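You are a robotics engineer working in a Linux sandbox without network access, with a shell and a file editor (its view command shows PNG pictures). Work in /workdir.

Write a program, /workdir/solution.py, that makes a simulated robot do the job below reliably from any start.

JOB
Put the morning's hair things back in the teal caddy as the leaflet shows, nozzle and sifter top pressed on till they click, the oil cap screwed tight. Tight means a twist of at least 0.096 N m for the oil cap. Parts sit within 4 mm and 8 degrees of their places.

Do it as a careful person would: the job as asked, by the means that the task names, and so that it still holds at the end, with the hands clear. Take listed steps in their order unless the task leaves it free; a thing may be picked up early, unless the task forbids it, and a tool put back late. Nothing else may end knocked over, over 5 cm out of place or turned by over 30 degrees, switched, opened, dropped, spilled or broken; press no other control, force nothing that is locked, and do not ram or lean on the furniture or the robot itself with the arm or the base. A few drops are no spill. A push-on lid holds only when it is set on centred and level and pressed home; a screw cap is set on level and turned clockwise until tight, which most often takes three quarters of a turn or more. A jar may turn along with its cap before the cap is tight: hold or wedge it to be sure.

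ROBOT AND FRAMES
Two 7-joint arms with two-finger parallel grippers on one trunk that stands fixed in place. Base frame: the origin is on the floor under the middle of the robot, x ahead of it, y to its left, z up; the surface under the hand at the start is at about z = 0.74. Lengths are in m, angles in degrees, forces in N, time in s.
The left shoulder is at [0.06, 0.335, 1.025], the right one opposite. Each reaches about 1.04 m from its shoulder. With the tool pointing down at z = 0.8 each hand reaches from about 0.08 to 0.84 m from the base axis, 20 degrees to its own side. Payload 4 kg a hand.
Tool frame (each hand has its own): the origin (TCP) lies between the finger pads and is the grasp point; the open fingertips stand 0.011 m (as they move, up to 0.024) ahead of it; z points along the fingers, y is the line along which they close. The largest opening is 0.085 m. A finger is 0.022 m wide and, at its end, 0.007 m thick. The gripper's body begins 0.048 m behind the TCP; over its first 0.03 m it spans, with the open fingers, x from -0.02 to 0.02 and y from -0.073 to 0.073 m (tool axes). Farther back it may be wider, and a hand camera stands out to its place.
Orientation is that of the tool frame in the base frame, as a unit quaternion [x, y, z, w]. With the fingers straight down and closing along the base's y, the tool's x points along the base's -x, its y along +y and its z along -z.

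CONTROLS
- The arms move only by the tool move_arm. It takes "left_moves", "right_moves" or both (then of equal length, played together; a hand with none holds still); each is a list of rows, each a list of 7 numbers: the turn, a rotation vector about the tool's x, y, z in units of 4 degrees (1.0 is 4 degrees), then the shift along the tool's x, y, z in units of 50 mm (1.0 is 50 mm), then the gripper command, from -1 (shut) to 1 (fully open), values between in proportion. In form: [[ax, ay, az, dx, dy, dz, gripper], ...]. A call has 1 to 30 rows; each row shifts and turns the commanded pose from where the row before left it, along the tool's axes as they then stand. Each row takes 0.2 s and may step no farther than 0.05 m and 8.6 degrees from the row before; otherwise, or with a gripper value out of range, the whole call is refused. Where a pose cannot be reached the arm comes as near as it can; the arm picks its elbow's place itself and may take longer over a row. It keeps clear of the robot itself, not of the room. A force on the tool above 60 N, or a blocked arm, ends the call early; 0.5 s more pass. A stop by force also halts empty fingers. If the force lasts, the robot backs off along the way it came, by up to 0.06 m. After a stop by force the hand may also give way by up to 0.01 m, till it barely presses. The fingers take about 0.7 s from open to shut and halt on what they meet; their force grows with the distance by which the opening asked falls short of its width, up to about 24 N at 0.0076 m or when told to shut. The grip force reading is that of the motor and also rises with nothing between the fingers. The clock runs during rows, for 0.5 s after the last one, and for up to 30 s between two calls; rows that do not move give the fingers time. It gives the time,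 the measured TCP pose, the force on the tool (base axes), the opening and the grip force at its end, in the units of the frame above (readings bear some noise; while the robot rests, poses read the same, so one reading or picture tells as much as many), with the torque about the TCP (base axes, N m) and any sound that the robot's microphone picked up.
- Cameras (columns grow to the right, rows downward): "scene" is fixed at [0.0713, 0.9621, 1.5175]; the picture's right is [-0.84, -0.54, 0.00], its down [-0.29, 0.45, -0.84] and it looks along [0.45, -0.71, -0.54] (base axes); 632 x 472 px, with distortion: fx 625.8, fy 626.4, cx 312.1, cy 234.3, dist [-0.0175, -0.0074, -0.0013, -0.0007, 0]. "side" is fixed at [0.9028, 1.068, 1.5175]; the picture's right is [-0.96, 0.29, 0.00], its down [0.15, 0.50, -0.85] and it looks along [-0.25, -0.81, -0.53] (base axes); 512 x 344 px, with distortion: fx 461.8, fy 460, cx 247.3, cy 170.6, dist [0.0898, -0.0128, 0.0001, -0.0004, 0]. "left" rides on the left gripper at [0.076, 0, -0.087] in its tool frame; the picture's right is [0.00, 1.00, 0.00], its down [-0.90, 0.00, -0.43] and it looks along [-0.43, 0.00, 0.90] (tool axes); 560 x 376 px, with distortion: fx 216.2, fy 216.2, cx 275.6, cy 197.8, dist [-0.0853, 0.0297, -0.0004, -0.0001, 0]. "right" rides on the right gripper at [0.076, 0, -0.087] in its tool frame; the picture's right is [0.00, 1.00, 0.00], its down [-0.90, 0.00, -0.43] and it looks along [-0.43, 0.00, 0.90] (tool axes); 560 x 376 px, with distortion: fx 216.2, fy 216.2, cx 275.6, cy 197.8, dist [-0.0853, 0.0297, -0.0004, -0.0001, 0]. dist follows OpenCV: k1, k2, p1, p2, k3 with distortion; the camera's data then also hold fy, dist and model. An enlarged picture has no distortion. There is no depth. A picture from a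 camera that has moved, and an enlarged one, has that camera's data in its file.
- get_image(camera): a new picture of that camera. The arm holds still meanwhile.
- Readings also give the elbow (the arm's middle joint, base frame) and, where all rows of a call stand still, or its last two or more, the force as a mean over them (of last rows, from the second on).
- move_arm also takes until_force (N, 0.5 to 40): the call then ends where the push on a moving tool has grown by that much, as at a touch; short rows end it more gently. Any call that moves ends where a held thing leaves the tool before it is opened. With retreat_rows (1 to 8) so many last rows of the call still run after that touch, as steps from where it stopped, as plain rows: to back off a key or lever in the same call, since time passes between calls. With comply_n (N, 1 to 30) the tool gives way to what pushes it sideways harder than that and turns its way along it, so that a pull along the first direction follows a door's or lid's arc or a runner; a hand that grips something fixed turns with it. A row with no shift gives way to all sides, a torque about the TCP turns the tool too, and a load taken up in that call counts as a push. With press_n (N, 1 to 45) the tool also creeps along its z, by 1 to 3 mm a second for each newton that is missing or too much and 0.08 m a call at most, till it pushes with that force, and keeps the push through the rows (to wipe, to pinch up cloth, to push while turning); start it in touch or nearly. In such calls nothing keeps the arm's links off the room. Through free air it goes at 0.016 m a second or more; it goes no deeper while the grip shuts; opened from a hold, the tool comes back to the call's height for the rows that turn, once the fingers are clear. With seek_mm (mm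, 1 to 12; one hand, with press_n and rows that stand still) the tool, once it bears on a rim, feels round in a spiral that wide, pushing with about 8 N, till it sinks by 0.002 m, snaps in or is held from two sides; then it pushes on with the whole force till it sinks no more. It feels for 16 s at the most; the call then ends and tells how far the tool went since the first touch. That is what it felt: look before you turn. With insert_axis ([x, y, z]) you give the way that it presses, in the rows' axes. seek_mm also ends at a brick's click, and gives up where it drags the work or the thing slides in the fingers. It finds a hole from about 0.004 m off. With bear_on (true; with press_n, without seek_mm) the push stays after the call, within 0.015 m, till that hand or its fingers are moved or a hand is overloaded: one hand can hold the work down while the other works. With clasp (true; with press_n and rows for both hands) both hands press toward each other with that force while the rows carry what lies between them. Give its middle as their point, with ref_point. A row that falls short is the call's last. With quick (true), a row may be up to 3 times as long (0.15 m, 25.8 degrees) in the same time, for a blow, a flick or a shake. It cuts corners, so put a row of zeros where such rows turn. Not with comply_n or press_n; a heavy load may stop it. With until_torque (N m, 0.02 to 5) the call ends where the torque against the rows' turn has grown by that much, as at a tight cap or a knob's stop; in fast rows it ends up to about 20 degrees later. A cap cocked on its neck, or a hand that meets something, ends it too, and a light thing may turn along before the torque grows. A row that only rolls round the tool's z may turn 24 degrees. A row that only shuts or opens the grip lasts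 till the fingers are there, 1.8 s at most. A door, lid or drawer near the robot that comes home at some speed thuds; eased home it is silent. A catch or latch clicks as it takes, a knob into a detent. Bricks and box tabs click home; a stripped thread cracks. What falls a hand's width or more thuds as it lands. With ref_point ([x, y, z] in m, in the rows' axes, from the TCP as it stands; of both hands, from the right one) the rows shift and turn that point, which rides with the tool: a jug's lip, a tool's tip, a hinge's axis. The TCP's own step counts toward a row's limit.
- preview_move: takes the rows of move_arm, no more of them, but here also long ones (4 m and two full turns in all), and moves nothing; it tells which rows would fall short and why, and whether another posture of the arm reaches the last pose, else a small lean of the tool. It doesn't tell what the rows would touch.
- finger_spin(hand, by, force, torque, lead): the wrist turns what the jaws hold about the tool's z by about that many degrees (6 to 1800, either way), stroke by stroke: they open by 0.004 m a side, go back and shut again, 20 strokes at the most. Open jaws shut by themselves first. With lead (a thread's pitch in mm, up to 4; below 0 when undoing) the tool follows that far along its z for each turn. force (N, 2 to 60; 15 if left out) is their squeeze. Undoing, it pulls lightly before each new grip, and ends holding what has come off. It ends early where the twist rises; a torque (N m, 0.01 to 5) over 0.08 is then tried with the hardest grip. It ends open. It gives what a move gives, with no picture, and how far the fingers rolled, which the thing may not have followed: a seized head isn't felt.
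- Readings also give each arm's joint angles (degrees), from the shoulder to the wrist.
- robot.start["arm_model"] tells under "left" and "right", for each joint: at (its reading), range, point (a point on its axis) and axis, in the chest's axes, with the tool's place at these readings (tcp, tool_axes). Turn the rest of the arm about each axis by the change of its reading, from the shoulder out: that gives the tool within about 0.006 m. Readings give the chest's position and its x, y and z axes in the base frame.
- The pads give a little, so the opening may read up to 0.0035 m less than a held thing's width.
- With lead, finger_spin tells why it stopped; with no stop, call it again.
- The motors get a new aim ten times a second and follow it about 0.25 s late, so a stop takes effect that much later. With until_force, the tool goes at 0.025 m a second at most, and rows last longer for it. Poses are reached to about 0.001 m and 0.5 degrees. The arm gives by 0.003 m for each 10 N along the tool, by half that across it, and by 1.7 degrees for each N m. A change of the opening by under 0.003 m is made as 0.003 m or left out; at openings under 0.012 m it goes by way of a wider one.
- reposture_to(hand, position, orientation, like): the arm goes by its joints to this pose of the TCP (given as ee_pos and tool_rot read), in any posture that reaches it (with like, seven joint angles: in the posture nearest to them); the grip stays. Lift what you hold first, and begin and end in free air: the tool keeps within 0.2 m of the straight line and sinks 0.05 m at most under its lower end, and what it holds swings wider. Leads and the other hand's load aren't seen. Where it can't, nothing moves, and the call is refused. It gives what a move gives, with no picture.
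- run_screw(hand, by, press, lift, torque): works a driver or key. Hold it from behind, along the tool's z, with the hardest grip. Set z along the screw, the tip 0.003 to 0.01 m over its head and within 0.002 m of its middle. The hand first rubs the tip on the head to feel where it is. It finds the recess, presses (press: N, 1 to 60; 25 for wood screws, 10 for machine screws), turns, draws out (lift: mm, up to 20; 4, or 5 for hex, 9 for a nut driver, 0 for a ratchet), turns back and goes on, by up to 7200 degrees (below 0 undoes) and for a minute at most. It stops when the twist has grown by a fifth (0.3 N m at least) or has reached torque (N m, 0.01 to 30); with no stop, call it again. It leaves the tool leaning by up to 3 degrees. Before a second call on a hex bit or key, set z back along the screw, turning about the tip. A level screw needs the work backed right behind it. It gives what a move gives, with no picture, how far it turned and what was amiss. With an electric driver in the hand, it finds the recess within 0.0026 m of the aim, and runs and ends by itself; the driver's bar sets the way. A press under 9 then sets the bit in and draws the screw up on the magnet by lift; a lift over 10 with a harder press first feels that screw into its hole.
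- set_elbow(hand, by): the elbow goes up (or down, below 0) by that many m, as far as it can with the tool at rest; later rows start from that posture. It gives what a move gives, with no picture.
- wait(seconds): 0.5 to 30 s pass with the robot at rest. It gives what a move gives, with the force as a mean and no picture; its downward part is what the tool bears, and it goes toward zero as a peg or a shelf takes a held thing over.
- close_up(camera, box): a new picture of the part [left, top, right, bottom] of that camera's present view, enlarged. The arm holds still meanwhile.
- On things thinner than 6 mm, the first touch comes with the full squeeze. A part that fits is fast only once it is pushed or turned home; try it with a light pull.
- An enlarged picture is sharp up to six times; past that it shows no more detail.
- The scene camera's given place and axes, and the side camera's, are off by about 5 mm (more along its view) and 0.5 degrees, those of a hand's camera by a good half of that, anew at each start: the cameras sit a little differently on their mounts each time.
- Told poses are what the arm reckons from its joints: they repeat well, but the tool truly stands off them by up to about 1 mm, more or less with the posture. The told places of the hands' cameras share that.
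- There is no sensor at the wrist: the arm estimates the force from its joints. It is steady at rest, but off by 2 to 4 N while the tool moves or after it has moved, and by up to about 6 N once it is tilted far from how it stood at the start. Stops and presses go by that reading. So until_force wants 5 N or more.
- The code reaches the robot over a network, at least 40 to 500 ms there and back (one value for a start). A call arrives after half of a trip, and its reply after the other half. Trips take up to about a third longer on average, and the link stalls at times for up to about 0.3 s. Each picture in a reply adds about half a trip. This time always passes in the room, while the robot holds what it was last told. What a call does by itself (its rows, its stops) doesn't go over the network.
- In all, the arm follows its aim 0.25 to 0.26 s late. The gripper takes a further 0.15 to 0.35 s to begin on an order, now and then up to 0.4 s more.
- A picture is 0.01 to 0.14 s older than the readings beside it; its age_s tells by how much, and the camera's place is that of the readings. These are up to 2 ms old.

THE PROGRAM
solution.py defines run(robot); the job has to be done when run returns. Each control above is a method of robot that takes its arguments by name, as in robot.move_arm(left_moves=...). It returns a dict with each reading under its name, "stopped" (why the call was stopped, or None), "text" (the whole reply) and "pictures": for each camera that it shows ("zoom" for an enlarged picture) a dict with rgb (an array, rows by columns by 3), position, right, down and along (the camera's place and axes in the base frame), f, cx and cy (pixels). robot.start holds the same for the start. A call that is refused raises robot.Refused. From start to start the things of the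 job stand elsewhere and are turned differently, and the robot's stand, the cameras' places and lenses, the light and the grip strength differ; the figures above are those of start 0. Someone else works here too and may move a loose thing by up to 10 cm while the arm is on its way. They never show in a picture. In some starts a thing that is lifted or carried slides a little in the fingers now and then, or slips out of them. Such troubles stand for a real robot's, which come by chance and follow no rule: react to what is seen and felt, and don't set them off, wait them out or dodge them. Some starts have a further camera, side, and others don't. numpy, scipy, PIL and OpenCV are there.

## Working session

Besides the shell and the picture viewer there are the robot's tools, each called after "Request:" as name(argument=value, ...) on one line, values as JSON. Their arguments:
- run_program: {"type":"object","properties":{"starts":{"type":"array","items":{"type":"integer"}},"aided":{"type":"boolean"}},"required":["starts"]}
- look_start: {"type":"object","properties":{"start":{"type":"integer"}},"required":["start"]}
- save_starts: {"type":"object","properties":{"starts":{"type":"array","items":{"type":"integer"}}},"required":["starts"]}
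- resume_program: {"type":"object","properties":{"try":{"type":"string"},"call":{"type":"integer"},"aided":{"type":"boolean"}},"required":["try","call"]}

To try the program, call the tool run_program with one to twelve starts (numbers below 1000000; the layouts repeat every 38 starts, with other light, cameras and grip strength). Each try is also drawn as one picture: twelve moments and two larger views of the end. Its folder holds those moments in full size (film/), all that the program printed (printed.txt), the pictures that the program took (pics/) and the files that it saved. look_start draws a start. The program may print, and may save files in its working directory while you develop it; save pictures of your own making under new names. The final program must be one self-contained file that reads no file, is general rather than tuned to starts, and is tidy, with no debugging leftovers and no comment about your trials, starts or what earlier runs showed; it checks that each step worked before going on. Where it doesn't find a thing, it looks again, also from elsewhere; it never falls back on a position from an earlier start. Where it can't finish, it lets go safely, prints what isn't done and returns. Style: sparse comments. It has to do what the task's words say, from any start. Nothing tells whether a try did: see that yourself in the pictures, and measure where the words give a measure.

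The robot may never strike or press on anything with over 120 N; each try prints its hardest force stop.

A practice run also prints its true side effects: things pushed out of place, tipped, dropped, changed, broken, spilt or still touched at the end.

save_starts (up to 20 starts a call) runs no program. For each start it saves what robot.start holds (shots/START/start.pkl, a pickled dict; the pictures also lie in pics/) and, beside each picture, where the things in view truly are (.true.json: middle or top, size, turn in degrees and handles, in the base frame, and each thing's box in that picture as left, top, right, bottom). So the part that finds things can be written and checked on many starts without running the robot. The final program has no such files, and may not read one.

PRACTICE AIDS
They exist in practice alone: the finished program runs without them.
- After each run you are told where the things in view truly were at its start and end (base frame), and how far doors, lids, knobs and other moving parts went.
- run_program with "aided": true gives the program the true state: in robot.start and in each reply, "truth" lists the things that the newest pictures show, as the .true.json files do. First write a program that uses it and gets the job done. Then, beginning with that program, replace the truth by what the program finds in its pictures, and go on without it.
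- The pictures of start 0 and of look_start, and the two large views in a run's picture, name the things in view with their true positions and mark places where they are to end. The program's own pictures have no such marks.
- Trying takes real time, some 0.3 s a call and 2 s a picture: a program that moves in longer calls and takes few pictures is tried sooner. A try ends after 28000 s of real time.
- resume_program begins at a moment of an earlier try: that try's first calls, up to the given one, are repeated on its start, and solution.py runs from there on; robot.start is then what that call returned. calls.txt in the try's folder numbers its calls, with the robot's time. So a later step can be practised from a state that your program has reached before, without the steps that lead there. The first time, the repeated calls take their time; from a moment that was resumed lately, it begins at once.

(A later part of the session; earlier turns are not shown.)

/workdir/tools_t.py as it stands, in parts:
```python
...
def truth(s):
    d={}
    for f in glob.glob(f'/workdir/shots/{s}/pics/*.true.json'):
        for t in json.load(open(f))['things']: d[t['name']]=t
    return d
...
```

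```bash
cd /workdir && ls -la . dev runs && cat dev/geo.py
```

```text
.:
total 48
drwxr-xr-x  8 agent agent 4096 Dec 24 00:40 .
drwxr-xr-x 22 root  root  4096 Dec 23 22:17 ..
drwxr-xr-x  3 agent agent 4096 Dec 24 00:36 dev
drwxr-xr-x  2 agent agent 4096 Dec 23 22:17 pics
drwxr-xr-x  7 agent agent 4096 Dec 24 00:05 runs
drwxr-xr-x 40 agent agent 4096 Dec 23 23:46 shots
-rw-r--r--  1 agent agent 1514 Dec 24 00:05 solution.py
drwxr-xr-x  3 agent agent 4096 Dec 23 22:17 start0
drwxr-xr-x  2 agent agent 4096 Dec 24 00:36 tmp
-rw-r--r--  1 agent agent  759 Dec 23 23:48 tools_m.py
-rw-r--r--  1 agent agent  275 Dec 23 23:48 tools_t.py

dev:
total 40
drwxr-xr-x 3 agent agent 4096 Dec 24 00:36 .
drwxr-xr-x 8 agent agent 4096 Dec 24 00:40 ..
drwxr-xr-x 2 agent agent 4096 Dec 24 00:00 __pycache__
-rw-r--r-- 1 agent agent 5252 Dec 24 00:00 ex.py
-rw-r--r-- 1 agent agent 1707 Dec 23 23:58 fit_caddy.py
-rw-r--r-- 1 agent agent 3557 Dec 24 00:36 fit_parts.py
-rw-r--r-- 1 agent agent 6353 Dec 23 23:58 geo.py
-rw-r--r-- 1 agent agent 1185 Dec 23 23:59 kin.py

runs:
total 28
drwxr-xr-x 7 agent agent 4096 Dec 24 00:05 .
drwxr-xr-x 8 agent agent 4096 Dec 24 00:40 ..
drwxr-xr-x 4 agent agent 4096 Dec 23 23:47 003_start0
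drwxr-xr-x 4 agent agent 4096 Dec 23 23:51 004_start0
drwxr-xr-x 4 agent agent 4096 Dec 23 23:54 005_start0
drwxr-xr-x 4 agent agent 4096 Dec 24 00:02 006_start0
drwxr-xr-x 4 agent agent 4096 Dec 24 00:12 007_start2
import numpy as np, cv2, pickle
from scipy.spatial.transform import Rotation as Rot
from scipy.optimize import least_squares
def frame(R=np.eye(3), p=(0,0,0)):
    T=np.eye(4); T[:3,:3]=R; T[:3,3]=p; return T
def rotv(v): return Rot.from_rotvec(v).as_matrix()
def rz(a): return rotv([0,0,np.radians(a)])
def apply(T,P): return np.asarray(P)@T[:3,:3].T+T[:3,3]
def loft(rings):
    rings=np.asarray(rings,float); m,n=rings.shape[:2]
    V=np.vstack([rings.reshape(-1,3),rings[0].mean(0),rings[-1].mean(0)])
    i=np.arange(n); j=(i+1)%n; F=[np.c_[j,i,np.full(n,m*n)],np.c_[(m-1)*n+i,(m-1)*n+j,np.full(n,m*n+1)]]
    for k in range(m-1):
        F+=[np.c_[k*n+i,k*n+j,k*n+n+j],np.c_[k*n+i,k*n+n+j,k*n+n+i]]
    return V/1000,np.vstack(F)
def lathe(profile,x=0,y=0,n=40,sy=1):
    a=np.arange(n)*2*np.pi/n
    return loft([np.c_[x+r*np.cos(a),y+r*np.sin(a),np.full(n,z)] for r,z in profile])
def block(profile,x=0,y=0,rad=0):
    rings=[]
    for a,b,z in profile:
        if rad:
            t=np.radians([0,30,60,90]); P=np.vstack([np.c_[sx*(a-rad)+rad*np.cos(t+k*np.pi/2),sy*(b-rad)+rad*np.sin(t+k*np.pi/2)] for k,(sx,sy) in enumerate([(1,1),(-1,1),(-1,-1),(1,-1)])])
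        else: P=np.array([(a,b),(-a,b),(-a,-b),(a,-b)])
        rings.append(np.c_[P+[x,y],np.full(len(P),z)])
    return loft(rings)
class Mesh:
    def __init__(s,*parts):
        off=np.cumsum([0]+[len(v) for v,f in parts])
        s.V=np.vstack([v for v,f in parts]); s.F=np.vstack([f+o for (v,f),o in zip(parts,off)])
        N=np.cross(s.V[s.F[:,1]]-s.V[s.F[:,0]],s.V[s.F[:,2]]-s.V[s.F[:,0]]); s.N=N/np.linalg.norm(N,axis=1)[:,None]
        E=np.sort(np.vstack([s.F[:,[0,1]],s.F[:,[1,2]],s.F[:,[2,0]]]),1); o=np.lexsort(E.T)
        s.E=E[o[::2]]; s.sides=(o%len(s.F)).reshape(-1,2)
        s.sharp=(s.N[s.sides[:,0]]*s.N[s.sides[:,1]]).sum(1)<0.85
class View:
    def __init__(s,p,mount=np.zeros(6)):
        s.rgb=p['rgb']; s.f=np.array([p['f'],p.get('fy',p['f'])]); s.c=np.array([p['cx'],p['cy']]); s.dist=p.get('dist')
        s.told=frame(Rot.from_matrix(np.c_[p['right'],p['down'],p['along']]).as_matrix(),p['position']); s.set(mount)
        s.img=cv2.GaussianBlur(np.log(s.rgb.astype(np.float32)+25),(0,0),0.8); s.cam=p.get('cam')
    def set(s,m): s.T=s.told@frame(rotv(m[3:]),m[:3])
    def project(s,P):
        Q=(np.asarray(P)-s.T[:3,3])@s.T[:3,:3]; u=Q[...,:2]/np.maximum(Q[...,2:],1e-3)
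        if s.dist is not None:
            k1,k2,p1,p2,_=s.dist; r2=(u*u).sum(-1,keepdims=True); x,y=u[...,:1],u[...,1:]
            u=u*(1+k1*r2+k2*r2*r2)+np.concatenate([2*p1*x*y+p2*(r2+2*x*x),p1*(r2+2*y*y)+2*p2*x*y],-1)
        return u*s.f+s.c
    def ray(s,uv):
        u=(np.asarray(uv,float).reshape(-1,2)-s.c)/s.f
        if s.dist is not None: u=cv2.undistortPoints(u[:,None],np.eye(3),np.array(s.dist))[:,0]
        return np.c_[u,np.ones(len(u))]@s.T[:3,:3].T
    def on_plane(s,uv,z):
        d=s.ray(uv); return s.T[:3,3]+d*((z-s.T[2,3])/d[:,2:])
def hidden(eye,P,mesh,T,slack=0.0008):
    e=apply(np.linalg.inv(T),eye); Q=apply(np.linalg.inv(T),P)-e
    tri=mesh.V[mesh.F]-e; tri=tri[(mesh.N*tri[:,0]).sum(1)<-1e-6]
    M=np.linalg.inv(tri.transpose(0,2,1)).astype(np.float32); Q=(Q*(1-slack/np.linalg.norm(Q,axis=1))[:,None]).astype(np.float32).T
    a,b,c=M[:,0]@Q,M[:,1]@Q,M[:,2]@Q
    return ((a>1e-4)&(b>1e-4)&(c>-1e-4)&(a+b+c>1)).any(0)
def samples(view,mesh,T,gap=4):
    eye=view.T[:3,3]; V=apply(T,mesh.V)
    front=((mesh.N@T[:3,:3].T)*(V[mesh.F[:,0]]-eye)).sum(1)<0; f=front[mesh.sides]
    idx=np.nonzero((f[:,0]!=f[:,1])|(mesh.sharp&f.all(1)))[0]
    uv=view.project(V); d=uv[mesh.E[idx,1]]-uv[mesh.E[idx,0]]; L=np.linalg.norm(d,axis=1).clip(1e-6,2000)
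    cum=np.cumsum(L); at=np.arange(gap/2,cum[-1],gap); k=np.searchsorted(cum,at); t=1-(cum[k]-at)/L[k]
    E=mesh.E[idx[k]]; P=V[E[:,0]]*(1-t[:,None])+V[E[:,1]]*t[:,None]
    n=np.c_[d[k,1],-d[k,0]]/L[k,None]; u=view.project(P); h,w=view.rgb.shape[:2]
    ok=(u>3).all(1)&(u<[w-4,h-4]).all(1); ok[ok]=~hidden(eye,P[ok],mesh,T)
    return E[ok],t[ok],u[ok],n[ok]
def response(view,u,n,reach,step=0.5):
    s=np.arange(-reach-1,reach+1.01,step); tang=np.c_[-n[:,1],n[:,0]]; I=0
    for k in (-1.5,0,1.5):
        X=((u+k*tang)[:,None]+s[None,:,None]*n[:,None]).astype(np.float32)
        I=I+cv2.remap(view.img,X[...,0],X[...,1],cv2.INTER_CUBIC,borderMode=cv2.BORDER_REPLICATE)/3
    return s[1:-1],np.linalg.norm(I[:,2:]-I[:,:-2],axis=2)/(2*step)
def peaks(view,u,n,reach,floor=0.025):
    s,g=response(view,u,n,reach); c=g[:,1:-1]; pk=(c>g[:,:-2])&(c>=g[:,2:])&(c>floor)
    sc=np.where(pk,np.minimum(c,0.12)*np.exp(-0.5*(s[1:-1]/(reach*0.5))**2),0); j=sc.argmax(1); i=np.arange(len(u))
    a,b,c=g[i,j],g[i,j+1],g[i,j+2]
    return s[j+1]+0.25*(a-c)/np.minimum(a-2*b+c,-1e-9), pk[i,j]
def draw(view,mesh,T,scale=2,crop=None):
    im=cv2.resize(view.rgb[...,::-1],None,fx=scale,fy=scale,interpolation=cv2.INTER_CUBIC)
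    E,t,u,n=samples(view,mesh,T); o,ok=peaks(view,u,n,2)
    for p,k in zip(u,ok): cv2.circle(im,tuple(np.round(((p+0.5)*scale-0.5)*16).astype(int)),14,(255,0,0) if k else (0,0,255),-1,cv2.LINE_AA,4)
    return im
def shapefit(views,build,x0,free,reaches=(8,6,4,3,2,2,1.5),prior=None,verbose=True):
    """build(x dict, view)->(mesh,T,mount)"""
    x=dict(x0)
    for reach in reaches:
        obs=[]
        for v in views:
            m,T,mt=build(x,v); v.set(mt); E,t,u,n=samples(v,m,T); o,ok=peaks(v,u,n,reach)
            obs.append((E[ok],t[ok,None],(u+o[:,None]*n)[ok],n[ok],ok.mean()))
        def res(z):
            y=dict(x); y.update(zip(free,z)); r=[]
            for v,(E,t,u,n,_) in zip(views,obs):
                m,T,mt=build(y,v); v.set(mt); P=apply(T,m.V[E[:,0]]*(1-t)+m.V[E[:,1]]*t); r.append(((v.project(P)-u)*n).sum(1))
            return np.concatenate(r)
        z=np.array([x[k] for k in free],float); z0=np.array([x0[k] for k in free],float); r=res(z)
        J=np.array([(res(z+0.01*e)-r)/0.01 for e in np.eye(len(z))]).T; dz=np.zeros(len(z)); pw=np.array([(prior or {}).get(k,0.3) for k in free])**2
        for it in range(8):
            w=1/(1+((r+J@dz)/(reach*0.3))**2); dz=-np.linalg.solve(J.T@(J*w[:,None])+np.diag(pw),J.T@(w*r)+pw*(z-z0))
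        x.update(zip(free,z+dz)); r=res(z+dz)
    if verbose: print('mad %.2f'%np.median(np.abs(r)),'found',[round(float(o[4]),2) for o in obs]); print({k:round(float(x[k]),2) for k in free})
    return x
```

```bash
cd /workdir && cat dev/kin.py dev/ex.py dev/fit_caddy.py && cat tools_t.py tools_m.py
```

```text
import numpy as np
from geo import *
class Chain:
    def __init__(s,m,chest):
        s.at=np.radians(m['at']); s.lo,s.hi=np.radians(m['range']).T
        s.P=apply(chest,m['point']); A=np.array(m['axis'])@chest[:3,:3].T; s.A=A/np.linalg.norm(A,axis=1)[:,None]
        s.K=np.array([np.cross(np.eye(3),a) for a in s.A]); s.K2=s.K@s.K
        s.tool=chest@frame(Rot.from_matrix(np.array(m['tool_axes']).T).as_matrix(),m['tcp'])
    def fk(s,q):
        d=(q-s.at)[:,None,None]; M=np.zeros((7,4,4)); M[:,3,3]=1
        M[:,:3,:3]=R=np.eye(3)+np.sin(d)*s.K+(1-np.cos(d))*s.K2; M[:,:3,3]=s.P-np.einsum('kij,kj->ki',R,s.P)
        for k in range(1,7): M[k]=M[k-1]@M[k]
        T=M[6]@s.tool; P=np.einsum('kij,kj->ki',M[:,:3,:3],s.P)+M[:,:3,3]; A=np.einsum('kij,kj->ki',M[:,:3,:3],s.A)
        return T,P,np.vstack([np.cross(A,T[:3,3]-P).T,A.T])
    def ik(s,G,q,it=12):
        for _ in range(it):
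            T,P,J=s.fk(q); e=np.r_[G[:3,3]-T[:3,3],Rot.from_matrix(G[:3,:3]@T[:3,:3].T).as_rotvec()]
            if np.abs(e).max()<2e-4: break
            dq=J.T@np.linalg.solve(J@J.T+1e-4*np.eye(6),e); q=np.clip(q+dq/max(1,np.abs(dq).max()/0.4),s.lo,s.hi)
        return q,np.abs(e).max()
import numpy as np, time, pickle, os
from scipy.spatial.transform import Rotation as Rot
def down(yaw=0.0, pitch=0.0):
    R=np.array([[-1,0,0],[0,1,0],[0,0,-1.]])
    return Rot.from_euler('z',yaw,degrees=True).as_matrix()@R@Rot.from_euler('y',pitch,degrees=True).as_matrix()
class Ex:
    def __init__(s,robot):
        s.robot=robot; s.r=robot.start; s.g={'left':1.0,'right':1.0}; s.log=[]
    def pose(s,h): return np.array(s.r[h+'_ee_pos']), Rot.from_quat(s.r[h+'_tool_rot']).as_matrix()
    def rows(s,h,p,R,step=0.04,ang=8.0,g=None):
        p0,R0=s.pose(h); rv=Rot.from_matrix(R0.T@R).as_rotvec()
        n=max(1,int(np.ceil(max(np.linalg.norm(p-p0)/step,np.degrees(np.linalg.norm(rv))/ang))))
        out=[]; Rk=R0
        for k in range(n):
            out.append(list(np.degrees(rv)/n/4)+list(Rk.T@(p-p0)/n/0.05)+[s.g[h]])
            Rk=Rk@Rot.from_rotvec(rv/n).as_matrix()
        return [[float(v) for v in r] for r in out]
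    def go(s,h,p,R=None,step=0.04,ang=8.0,quiet=False,**kw):
        p=np.array(p,float)
        if R is None: R=s.pose(h)[1]
        rows=s.rows(h,p,R,step,ang); t=time.time()
        for k in range(0,len(rows),30):
            s.r=s.robot.move_arm(**{h+'_moves':rows[k:k+30]},**kw)
            if s.r['stopped']: break
        q,Q=s.pose(h)
        if not quiet: print(h,'go',p.round(4),'err mm',((q-p)*1000).round(1),'deg',np.degrees(Rot.from_matrix(Q@R.T).as_rotvec()).round(2),'q',s.r[h+'_joint angles'],'F',s.r[h+'_force'],'stop',s.r['stopped'],'t',s.r['time_s'],'real %.1f'%(time.time()-t),list(s.r['pictures']))
        return s.r
    def grip(s,h,g):
        s.g[h]=g; s.r=s.robot.move_arm(**{h+'_moves':[[0,0,0,0,0,0,g]]})
        print('grip',g,s.r[h+'_opening'],s.r[h+'_gripper_force'],s.r[h+'_force'],s.r['time_s'])
    def pic(s,cam,box=None,name=None):
        t=time.time()
        r=s.robot.get_image(camera=cam) if box is None else s.robot.close_up(camera=cam,box=[int(b) for b in box])
        p=dict(r['pictures'][cam if box is None else 'zoom'])
        p['cam']=cam; p['name']=name; p['state']={k:v for k,v in s.r.items() if k not in('pictures','text')}; p['truth']=r.get('truth')
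        s.log.append(p); pickle.dump(s.log,open('log.pkl','wb'))
        print('pic',len(s.log)-1,cam,name,p['rgb'].shape,p['f'],'real %.1f'%(time.time()-t),list(r.keys())[:6])
        return p
    def aim(s,h,pt,rad):
        p,R=s.pose(h); c=p+R@[0.076,0,-0.087]; d=R.T@(np.array(pt)-c)
        z=d@[-0.4294,0,0.9032]; u=d[1]/z; v=d@[-0.9032,0,-0.4294]/z
        r2=u*u+v*v; k=1-0.0853*r2+0.0297*r2*r2
        u=275.6+216.2*u*k; v=197.8+216.2*v*k; w=216.2*rad/z
        return [max(0,u-w*1.49),max(0,v-w),min(560,u+w*1.49),min(376,v+w)]
    def look(s,h,pt,yaw,dist,rad,pitch=0,name=None):
        R=down(yaw,pitch); c=np.array(pt)-dist*(R@[-0.4294,0,0.9032])+R@[0.9032,0,0.4294]*(-0.0)
        p=c-R@[0.076,0,-0.087]
        s.go(h,p,R)
        return s.pic(h,s.aim(h,pt,rad),name)

from kin import *
class Ex2(Ex):
    def __init__(s,robot,model=None):
        super().__init__(robot); st=robot.start; ch=frame(np.array(st['chest axes']).T,st['chest position'])
        m=st.get('arm_model') or model
        s.C={h:Chain(m[h],ch) for h in s.g}; s.cmd={h:Ex.pose(s,h) for h in s.g}
    def pose(s,h): return s.cmd[h]
    def meas(s,h): return Ex.pose(s,h)
    def show(s,h,tag):
        p,R=s.cmd[h]; q,Q=s.meas(h)
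        print(tag,h,p.round(4),'err',((q-p)*1000).round(1),np.degrees(Rot.from_matrix(Q@R.T).as_rotvec()).round(2),'q',s.r[h+'_joint angles'],'F',s.r[h+'_force'],'M',s.r[h+'_wrist_torque'],'open',s.r[h+'_opening'],s.r['stopped'],'t',s.r['time_s'], [l for l in s.r['text'].split('\n') if not l.startswith(('left_','right_','time_s','chest','left joints','right joints'))])
    def go(s,h,p,R=None,step=0.04,ang=8.0,**kw):
        p=np.array(p,float)
        if R is None: R=s.pose(h)[1]
        rows=s.rows(h,p,R,step,ang)
        for k in range(0,len(rows),30):
            s.r=s.robot.move_arm(**{h+'_moves':rows[k:k+30]},**kw)
            if s.r['stopped']: break
        s.cmd[h]=(p,R); s.show(h,'go')
        if s.r['stopped'] or 'press_n' in kw: s.cmd[h]=s.meas(h)
        return s.r
    def posture(s,h,p,R):
        C=s.C[h]; best=None; rng=np.random.default_rng(0); G=frame(R,p)
        az=-np.arctan2(p[1]-C.P[0][1],p[0]-C.P[0][0])*(1 if h=='left' else -1)
        for q7 in (-120,0,120):
            for q5 in (-50,0,50):
                q=np.radians([0,40,0,70,q5,70,q7]); q[0]=az
                q,e=C.ik(G,q,40)
                if e>1e-3: continue
                c=np.sum(np.maximum(0,np.radians(25)-np.minimum(q-C.lo,C.hi-q))**2)*10+q[2]**2+0.1*q[4]**2
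                if best is None or c<best[0]: best=(c,q)
        return None if best is None else best[1]
    def jump(s,h,p,R):
        p=np.array(p,float); q=s.posture(h,p,R)
        if q is None: print('no posture',p); return False
        t=time.time()
        try: s.r=s.robot.reposture_to(hand=h,position=[float(v) for v in p],orientation=[float(v) for v in Rot.from_matrix(R).as_quat()],like=[float(v) for v in np.degrees(q)])
        except s.robot.Refused as e: print('refused',e); return False
        s.cmd[h]=(p,R); print('like',np.degrees(q).round(1),'real %.1f'%(time.time()-t)); s.show(h,'jump'); return True
import sys; sys.path.insert(0,'/workdir/dev'); sys.path.insert(0,'/workdir')
from geo import *
from tools_m import montage
log=pickle.load(open('/workdir/runs/004_start0/log.pkl','rb'))
V=[View(p) for p in log[1:8]]
from functools import lru_cache
def caddy(x):
    def well(k,sq):
        a,b,h=x[k+'a'],x.get(k+'b',x[k+'a']),x[k+'h']; w=x[k+'w']; c=x['k']; f=x['top']
        pr=[(w,f),(w,h),(c,h),(0,h-x['kz']),(0,x['floor'])]
        return block([(a+d,b+d,z) for d,z in pr],x[k+'x'],x[k+'y']) if sq else lathe([(a+d,z) for d,z in pr],x[k+'x'],x[k+'y'])
    return Mesh(block([(x['A'],x['B'],2),(x['A'],x['B'],x['top']-1)],rad=2),well('b',1),well('j',0),well('s',0),well('t',0),well('c',1))
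cache={}
def build(x,v):
    key=tuple(val for k,val in x.items() if k[0] not in 'mp')
    if key not in cache:
        if len(cache)>60: cache.clear()
        cache[key]=caddy(x)
    return cache[key],frame(rz(x['pyaw']),[x['px']/1000,x['py']/1000,0.74+x['pz']/1000]),np.array([x['m0']/1000,x['m1']/1000,x['m2']/1000,*np.radians([x['m3'],x['m4'],x['m5']])])
if __name__=='__main__':
    v=V[4]; T=frame(rz(102),[0.627,0.087,0.74])
    for n,uv,z in (('b',(231,66),.785),('j',(231,191),.775),('s',(241,316),.785),('t',(350,112),.809),('c',(353,261),.80)):
        print(n,apply(np.linalg.inv(T),v.on_plane([uv],z))*1000)
    x=dict(px=627,py=87,pz=0,pyaw=102,m0=0,m1=0,m2=0,m3=0,m4=0,m5=0,A=120,B=70,top=14,floor=14,k=1.5,kz=1.5,
     bx=-75,by=-35,ba=21.5,bh=44,bw=4,jx=0,jy=-35,ja=28,jh=34,jw=4,sx=75,sy=-35,sa=22.5,sh=44,sw=4,tx=-45,ty=35,ta=10,th=69,tw=4,cx=45,cy=35,ca=13,cb=4,ch=59,cw=4)
    x['ch_']=0
    montage([draw(v,*build(x,v)[:2],scale=1.5) for v in (V[0],V[2],V[4],V[6])],2,'/workdir/tmp/a.png')
import json,glob,pickle,numpy as np
def truth(s):
    d={}
    for f in glob.glob(f'/workdir/shots/{s}/pics/*.true.json'):
        for t in json.load(open(f))['things']: d[t['name']]=t
    return d
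def start(s): return pickle.load(open(f'/workdir/shots/{s}/start.pkl','rb'))
import sys, cv2, numpy as np
def montage(imgs, cols, out, scale=1.0, labels=None):
    ims=[cv2.imread(i) if isinstance(i,str) else i for i in imgs]
    h=max(i.shape[0] for i in ims); w=max(i.shape[1] for i in ims)
    rows=(len(ims)+cols-1)//cols
    M=np.zeros((rows*h,cols*w,3),np.uint8)
    for k,i in enumerate(ims):
        i=i.copy()
        if labels: cv2.putText(i,str(labels[k]),(5,22),0,0.7,(0,0,255),2)
        M[k//cols*h:k//cols*h+i.shape[0],k%cols*w:k%cols*w+i.shape[1]]=i
    if scale!=1: M=cv2.resize(M,None,fx=scale,fy=scale,interpolation=cv2.INTER_AREA)
    cv2.imwrite(out,M)
if __name__=='__main__':
    import os
    montage(sys.argv[4:],int(sys.argv[2]),sys.argv[1],float(sys.argv[3]),[os.path.basename(a)[:-4] for a in sys.argv[4:]])
```

View /workdir/start0/pics/000_scene.png

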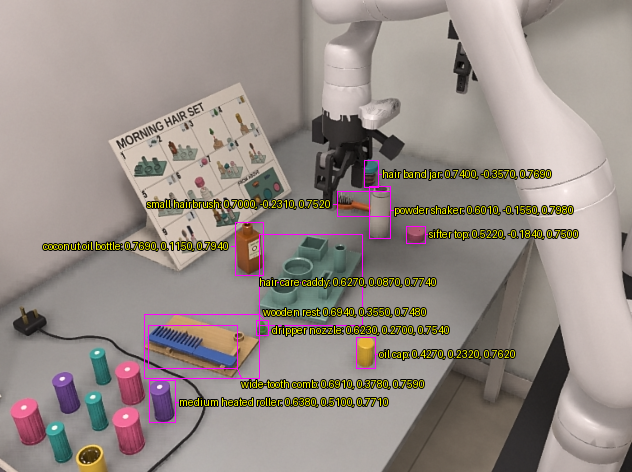

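```bash
cd /workdir && cat dev/fit_parts.py && python3 -c "
from tools_t import *
t=truth(0)
for k,v in t.items(): print(k,{a:b for a,b in v.items() if a not in ('name',)})
names=['hair care caddy','coconut oil bottle','dripper nozzle','oil cap','powder shaker','sifter top','hair band jar','small hairbrush','wide-tooth comb']
for s in range(38):
    t=truth(s); o=[]
    for n in names:
        v=t.get(n)
        if v is None: o.append('   --   '); continue
        m=v.get('middle') or v.get('top'); o.append('%d,%d/%s'%(m[0]*100,m[1]*100,('%d'%v.get('turn',0)) if n in (names[0],names[1],names[4],names[7],names[8]) else ''))
    print(s,' '.join('%-11s'%x for x in o))
"; cat runs/007_start2/printed.txt | tail -20 | cut -c1-300; ls runs/007_start2
```

```text
import sys; sys.path.insert(0,'/workdir/dev')
from fit_caddy import *
log=pickle.load(open('runs/007_start2/log.pkl','rb'))
V=[View(p) for p in log]
x=pickle.load(open('tmp/caddy_x2.pkl','rb')); x.update(px=623,py=164,pyaw=-10,m0=0,m1=0,m2=0,m3=0,m4=0,m5=0)
x=shapefit(V[:4],build,x,'px py pyaw m0 m1 m2 m3 m4 m5'.split(),reaches=(14,12,10,8,6,4,3,2,2),prior=dict(m3=30,m4=30,m5=30,m0=3,m1=3,m2=3,pyaw=100))
mt=build(x,None)[2]
def prism(pts,z0,z1):
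    pts=np.array(pts,float); return loft([np.c_[pts,np.full(len(pts),z)] for z in(z0,z1)])
def turn(part,R): return part[0]@np.array(R).T,part[1]
def P(x): return frame(rz(x['yaw'])@rotv([np.radians(x.get('tilt',0)),0,0]),[x['x']/1000,x['y']/1000,0.74+x.get('z',0)/1000])
def oval(a,b,cz,prof):
    t=np.arange(40)*np.pi/20
    return loft([np.c_[(a-d)*np.cos(t),np.full(40,y),cz-(b-d)*np.sin(t)] for d,y in prof])
S={
'bottle':([4,5,6],dict(x=646,y=316,yaw=-37,a=20,h=88,r=10,r2=10.5,h2=104,ri=6.5,k=1),lambda x:Mesh(block([(x['a'],x['a'],0.5),(x['a'],x['a'],x['h'])],rad=3),lathe([(x['r'],x['h']),(x['r'],108),(x['ri'],108),(x['ri'],90)])),'a h r ri'),
'nozzle':([7,8,9],dict(x=487,y=419,yaw=64,z=12,tilt=110,r0=5,r1=6.4,h1=7,rf=10,h2=10,rs=6,h3=21,rt=2,H=29),lambda x:Mesh(lathe([(x['r0'],0),(x['r1'],1.5),(x['r1'],x['h1']),(x['rf'],x['h1']),(x['rf'],x['h2']),(x['rs'],x['h2']),(x['rs'],x['h3']),(x['rt'],x['H'])])),'yaw z tilt r0 r1 h1 rf h2 rs h3 rt H'),
'cap':([10,11,12],dict(x=416,y=293,yaw=0,r=15,k=2,H=44,kz=2),lambda x:Mesh(lathe([(x['r'],0),(x['r'],x['H']-x['kz']),(x['r']-x['k'],x['H'])])),'r k H kz'),
'comb':([13,14,15,16],dict(x=624+86.2,y=458-15.2,yaw=-100,z=19,tilt=90,hw=11,L=80,sp=13,tw=29,th=3),None,''),
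'shaker':([17,18,19],dict(x=675,y=-60,yaw=0,r=21,h=104,rn=17,ri=14,H=117,pw=100),lambda x:Mesh(lathe([(x['r'],0),(x['r'],x['h']),(x['rn'],x['h']),(x['rn'],x['H']),(x['ri'],x['H']),(x['ri'],x['pw'])])),'r h rn ri H'),
'sifter':([20,21,22],dict(x=391,y=158,yaw=0,r=21,k=2,H=20,kz=2),lambda x:Mesh(lathe([(x['r'],0),(x['r'],x['H']-x['kz']),(x['r']-x['k'],x['H'])])),'r k H kz'),
'jar':([23,24,25],dict(x=706,y=25,yaw=0,r=27,rb=26,h=46,k=1.5,H=58),lambda x:Mesh(lathe([(x['rb'],0),(x['rb'],x['h']),(x['r'],x['h']),(x['r'],x['H']-x['k']),(x['r']-x['k'],x['H'])])),'r rb h k H'),
}
def comb(x):
    h=x['hw']; return Mesh(block([(h-3,x['th'],0),(h,x['th'],3),(h,x['th'],x['L'])]),block([(x['sp']/2,x['th'],x['L']),(x['sp']/2,x['th'],x['H'])],x=x['sp']/2-h))
a=np.radians(-100+90)
S['comb']=([13,14,15,16],dict(x=624-87.5*np.cos(a)+9*-np.sin(a),y=458-87.5*np.sin(a)+9*np.cos(a),yaw=-100,z=19,tilt=-90,hw=11,L=80,sp=12,th=3,H=175),comb,'yaw z hw L sp H')
a=np.radians(-73+90)
S['brush']=([26,27,28,29],dict(x=461-85*np.cos(a),y=-139-85*np.sin(a),yaw=-73,z=8,tilt=-90,r=8,a=23,b=37,cz=133,y0=-4,y1=8,L=100),lambda x:Mesh(lathe([(x['r']-1.5,0),(x['r'],2),(x['r'],x['L'])]),oval(x['a'],x['b'],x['cz'],[(0,x['y0']),(0,x['y1'])])),'yaw z tilt r a b cz y0 y1')
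a=np.radians(64+90); S['nozzle'][1].update(x=487-13.6*np.cos(a),y=419-13.6*np.sin(a),tilt=-110)
S['jar'][1].update(H=58,h=45.5,r=27,k=1.8)
ims=[]
for n,(ii,x0,mk,free) in S.items():
    if len(sys.argv)>1 and n not in sys.argv: continue
    b=lambda x,v:(mk(x),P(x),mt); vs=[V[i] for i in ii]; print(n)
    y=shapefit(vs,b,x0,['x','y']+(['yaw','z'] if 'tilt' in x0 else ['yaw'] if n=='bottle' else []),reaches=(20,14,10,8) if n!='nozzle' else (40,30,20,14,10),verbose=False)
    y=shapefit(vs,b,y,['x','y']+free.split(),reaches=(12,10,8,6,4,3,3))
    ims+=[draw(v,*b(y,v)[:2],scale=1) for v in vs[:2]]
montage(ims,4,'tmp/a.png',0.85)
hair care caddy {'centre': [0.627, 0.087, 0.774], 'size': [0.24, 0.14, 0.069], 'yaw': 102.0, 'tilt': 0, 'foot_top_z': [0.74, 0.809], 'box': [161, 156, 305, 247]}
coconut oil bottle {'centre': [0.769, 0.115, 0.794], 'size': [0.04, 0.04, 0.108], 'yaw': 74.0, 'tilt': 0, 'foot_top_z': [0.74, 0.848], 'box': [237, 254, 265, 307]}
powder shaker {'centre': [0.601, -0.155, 0.798], 'size': [0.042, 0.042, 0.117], 'yaw': 78.0, 'tilt': 0, 'foot_top_z': [0.74, 0.857], 'box': [42, 181, 121, 235]}
hair band jar {'centre': [0.74, -0.357, 0.769], 'size': [0.054, 0.054, 0.058], 'yaw': 13.0, 'tilt': 0, 'foot_top_z': [0.74, 0.798], 'box': [-4, 239, 56, 278]}
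small hairbrush {'centre': [0.7, -0.231, 0.752], 'size': [0.046, 0.025, 0.17], 'yaw': -85.0, 'tilt': 90, 'foot_top_z': [0.74, 0.765], 'box': [65, 199, 113, 270]}
wide-tooth comb {'centre': [0.691, 0.378, 0.759], 'size': [0.04, 0.006, 0.175], 'yaw': -81.0, 'tilt': 90, 'foot_top_z': [0.756, 0.762], 'box': [374, 196, 399, 253]}
dripper nozzle {'centre': [0.623, 0.27, 0.754], 'size': [0.02, 0.02, 0.029], 'yaw': 124.0, 'tilt': 0, 'foot_top_z': [0.74, 0.769], 'box': [328, 199, 340, 210]}
oil cap {'centre': [0.427, 0.232, 0.762], 'size': [0.03, 0.03, 0.044], 'yaw': 159.0, 'tilt': 0, 'foot_top_z': [0.74, 0.784], 'box': [312, 74, 340, 98]}
sifter top {'centre': [0.522, -0.184, 0.75], 'size': [0.042, 0.042, 0.02], 'yaw': 13.0, 'tilt': 0, 'foot_top_z': [0.74, 0.76], 'box': [58, 138, 92, 165]}
wooden rest {'centre': [0.694, 0.355, 0.748], 'size': [0.1, 0.18, 0.016], 'yaw': -81.0, 'tilt': 0, 'foot_top_z': [0.74, 0.756], 'box': [344, 190, 400, 270]}
medium heated roller {'centre': [0.638, 0.51, 0.771], 'size': [0.031, 0.031, 0.062], 'yaw': 90.0, 'tilt': 0, 'foot_top_z': [0.74, 0.802], 'box': [442, 201, 484, 232]}
go left [0.6787 0.0479 0.9668] err [ 0.7  0.4 -0.6] [0.19 0.18 0.12] q [28.2, 61.9, 24.9, 19.2, -22.0, 100.6, -160.2] F [1.1, 0.0, -0.2] M [-0.08, 0.19, 0.02] open 0.0853 None t 337.3 []
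like [ 15.1  24.2   2.8 106.5 -47.3  51.6 -71.5] real 5.2
jump left [0.461  0.0584 0.95  ] err [ 0.2  0.3 -0.6] [-0.13  0.1   0.05] q [14.7, 24.4, 2.3, 106.4, -47.2, 51.5, -71.5] F [-0.5, -0.9, 2.3] M [0.48, 0.08, -0.23] open 0.0853 None t 342.9 []
go left [0.461  0.0584 0.9   ] err [ 0.1  0.2 -0.4] [-0.08  0.15 -0.05] q [13.1, 29.5, 0.2, 109.8, -52.1, 45.4, -63.6] F [0.1, -0.3, 2.7] M [0.34, 0.14, -0.23] open 0.0853 None t 344.2 []
pic 26 left brush (375, 560, 3) 944.9 real 1.3 ['stopped', 'text', '4.37 times; it has an f, cx and cy of its own', 'pictures']
go left [0.461  0.0584 0.95  ] err [ 0.2 -0.  -0.1] [0.03 0.1  0.05] q [14.8, 24.3, 2.4, 106.3, -47.0, 51.5, -71.8] F [0.3, -0.7, 1.0] M [0.25, 0.12, -0.35] open 0.0853 None t 346.0 []
like [  52.7   53.5    2.4   40.1    4.3   94.2 -141.1] real 4.2
jump left [ 0.461  -0.1306  0.95  ] err [ 0.2 -0.3 -0.2] [-0.02  0.1  -0.24] q [53.3, 53.5, 4.3, 40.2, 2.8, 94.1, -140.2] F [-1.2, -0.1, 1.4] M [-0.11, -0.16, 0.08] open 0.0853 None t 350.5 []
go left [ 0.461  -0.1306  0.9   ] err [ 0.3  0.1 -0.7] [-0.02  0.1  -0.24] q [53.5, 54.8, 4.5, 46.8, 2.6, 86.3, -140.8] F [0.3, 0.0, 1.9] M [-0.07, 0.12, 0.03] open 0.0853 None t 351.9 []
pic 27 left brush (375, 560, 3) 674.7 real 1.3 ['stopped', 'text', '3.12 times; it has an f, cx and cy of its own', 'pictures']
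go left [ 0.461  -0.1306  0.95  ] err [ 0.   0.4 -0.5] [-0.1   0.02 -0.24] q [53.4, 53.3, 4.9, 40.7, 2.4, 93.8, -140.0] F [-0.5, -0.5, 0.7] M [-0.01, 0.03, 0.0] open 0.0853 None t 353.6 []
like [ 48.7  51.1   5.1  44.2  -4.   84.8 -45.1] real 5.7
jump left [ 0.4967 -0.139   0.95  ] err [ 0.6 -0.2  0.1] [ 0.11 -0.    0.11] q [48.4, 51.3, 4.5, 43.9, -3.4, 85.0, -45.5] F [-0.3, -0.7, 1.5] M [0.06, -0.04, -0.04] open 0.0853 None t 359.4 []
go left [ 0.4967 -0.139   0.9   ] err [-0.2 -0.1  0.4] [ 0.11 -0.    0.23] q [48.6, 52.6, 4.3, 50.3, -3.4, 77.3, -45.4] F [0.9, 0.5, 2.3] M [-0.08, 0.15, 0.02] open 0.0853 None t 361.4 []
pic 28 left brush (375, 560, 3) 682.6 real 1.1 ['stopped', 'text', '3.16 times; it has an f, cx and cy of its own', 'pictures']
go left [ 0.4967 -0.139   0.95  ] err [0.3 0.3 0.4] [ 0.11 -0.11  0.23] q [48.5, 51.1, 4.4, 44.2, -3.3, 84.9, -45.6] F [-0.4, -0.9, 0.9] M [0.08, -0.12, -0.02] open 0.0853 None t 363.2 []
like [ 45.5  52.7  -2.6  42.   -5.3  92.1 132.9] real 10.1
jump left [ 0.4526 -0.139   0.95  ] err [-0.  -0.3  0.4] [0.12 0.1  0.1 ] q [44.3, 53.0, -6.3, 41.5, -2.4, 92.4, 131.6] F [-0.3, 0.2, 2.0] M [-0.07, -0.08, 0.01] open 0.0853 None t 373.1 []
go left [ 0.4526 -0.139   0.9   ] err [-0.1  0.   0.1] [0.12 0.1  0.1 ] q [44.6, 54.3, -4.6, 48.0, -3.6, 84.7, 132.9] F [-0.6, -0.6, 1.7] M [0.14, -0.18, -0.04] open 0.0853 None t 374.5 []
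pic 29 left brush (375, 560, 3) 674.7 real 1.2 ['stopped', 'text', '3.12 times; it has an f, cx and cy of its own', 'pictures']
calls.txt
film
film.png
log.pkl
pics
printed.txt
solution.pyTraceback (most recent call last):
  File "<string>", line 11, in <module>
    m=v.get('middle') or v.get('top'); o.append('%d,%d/%s'%(m[0]*100,m[1]*100,('%d'%v.get('turn',0)) if n in (names[0],names[1],names[4],names[7],names[8]) else ''))
                                                            ~^^^
TypeError: 'NoneType' object is not subscriptable
```

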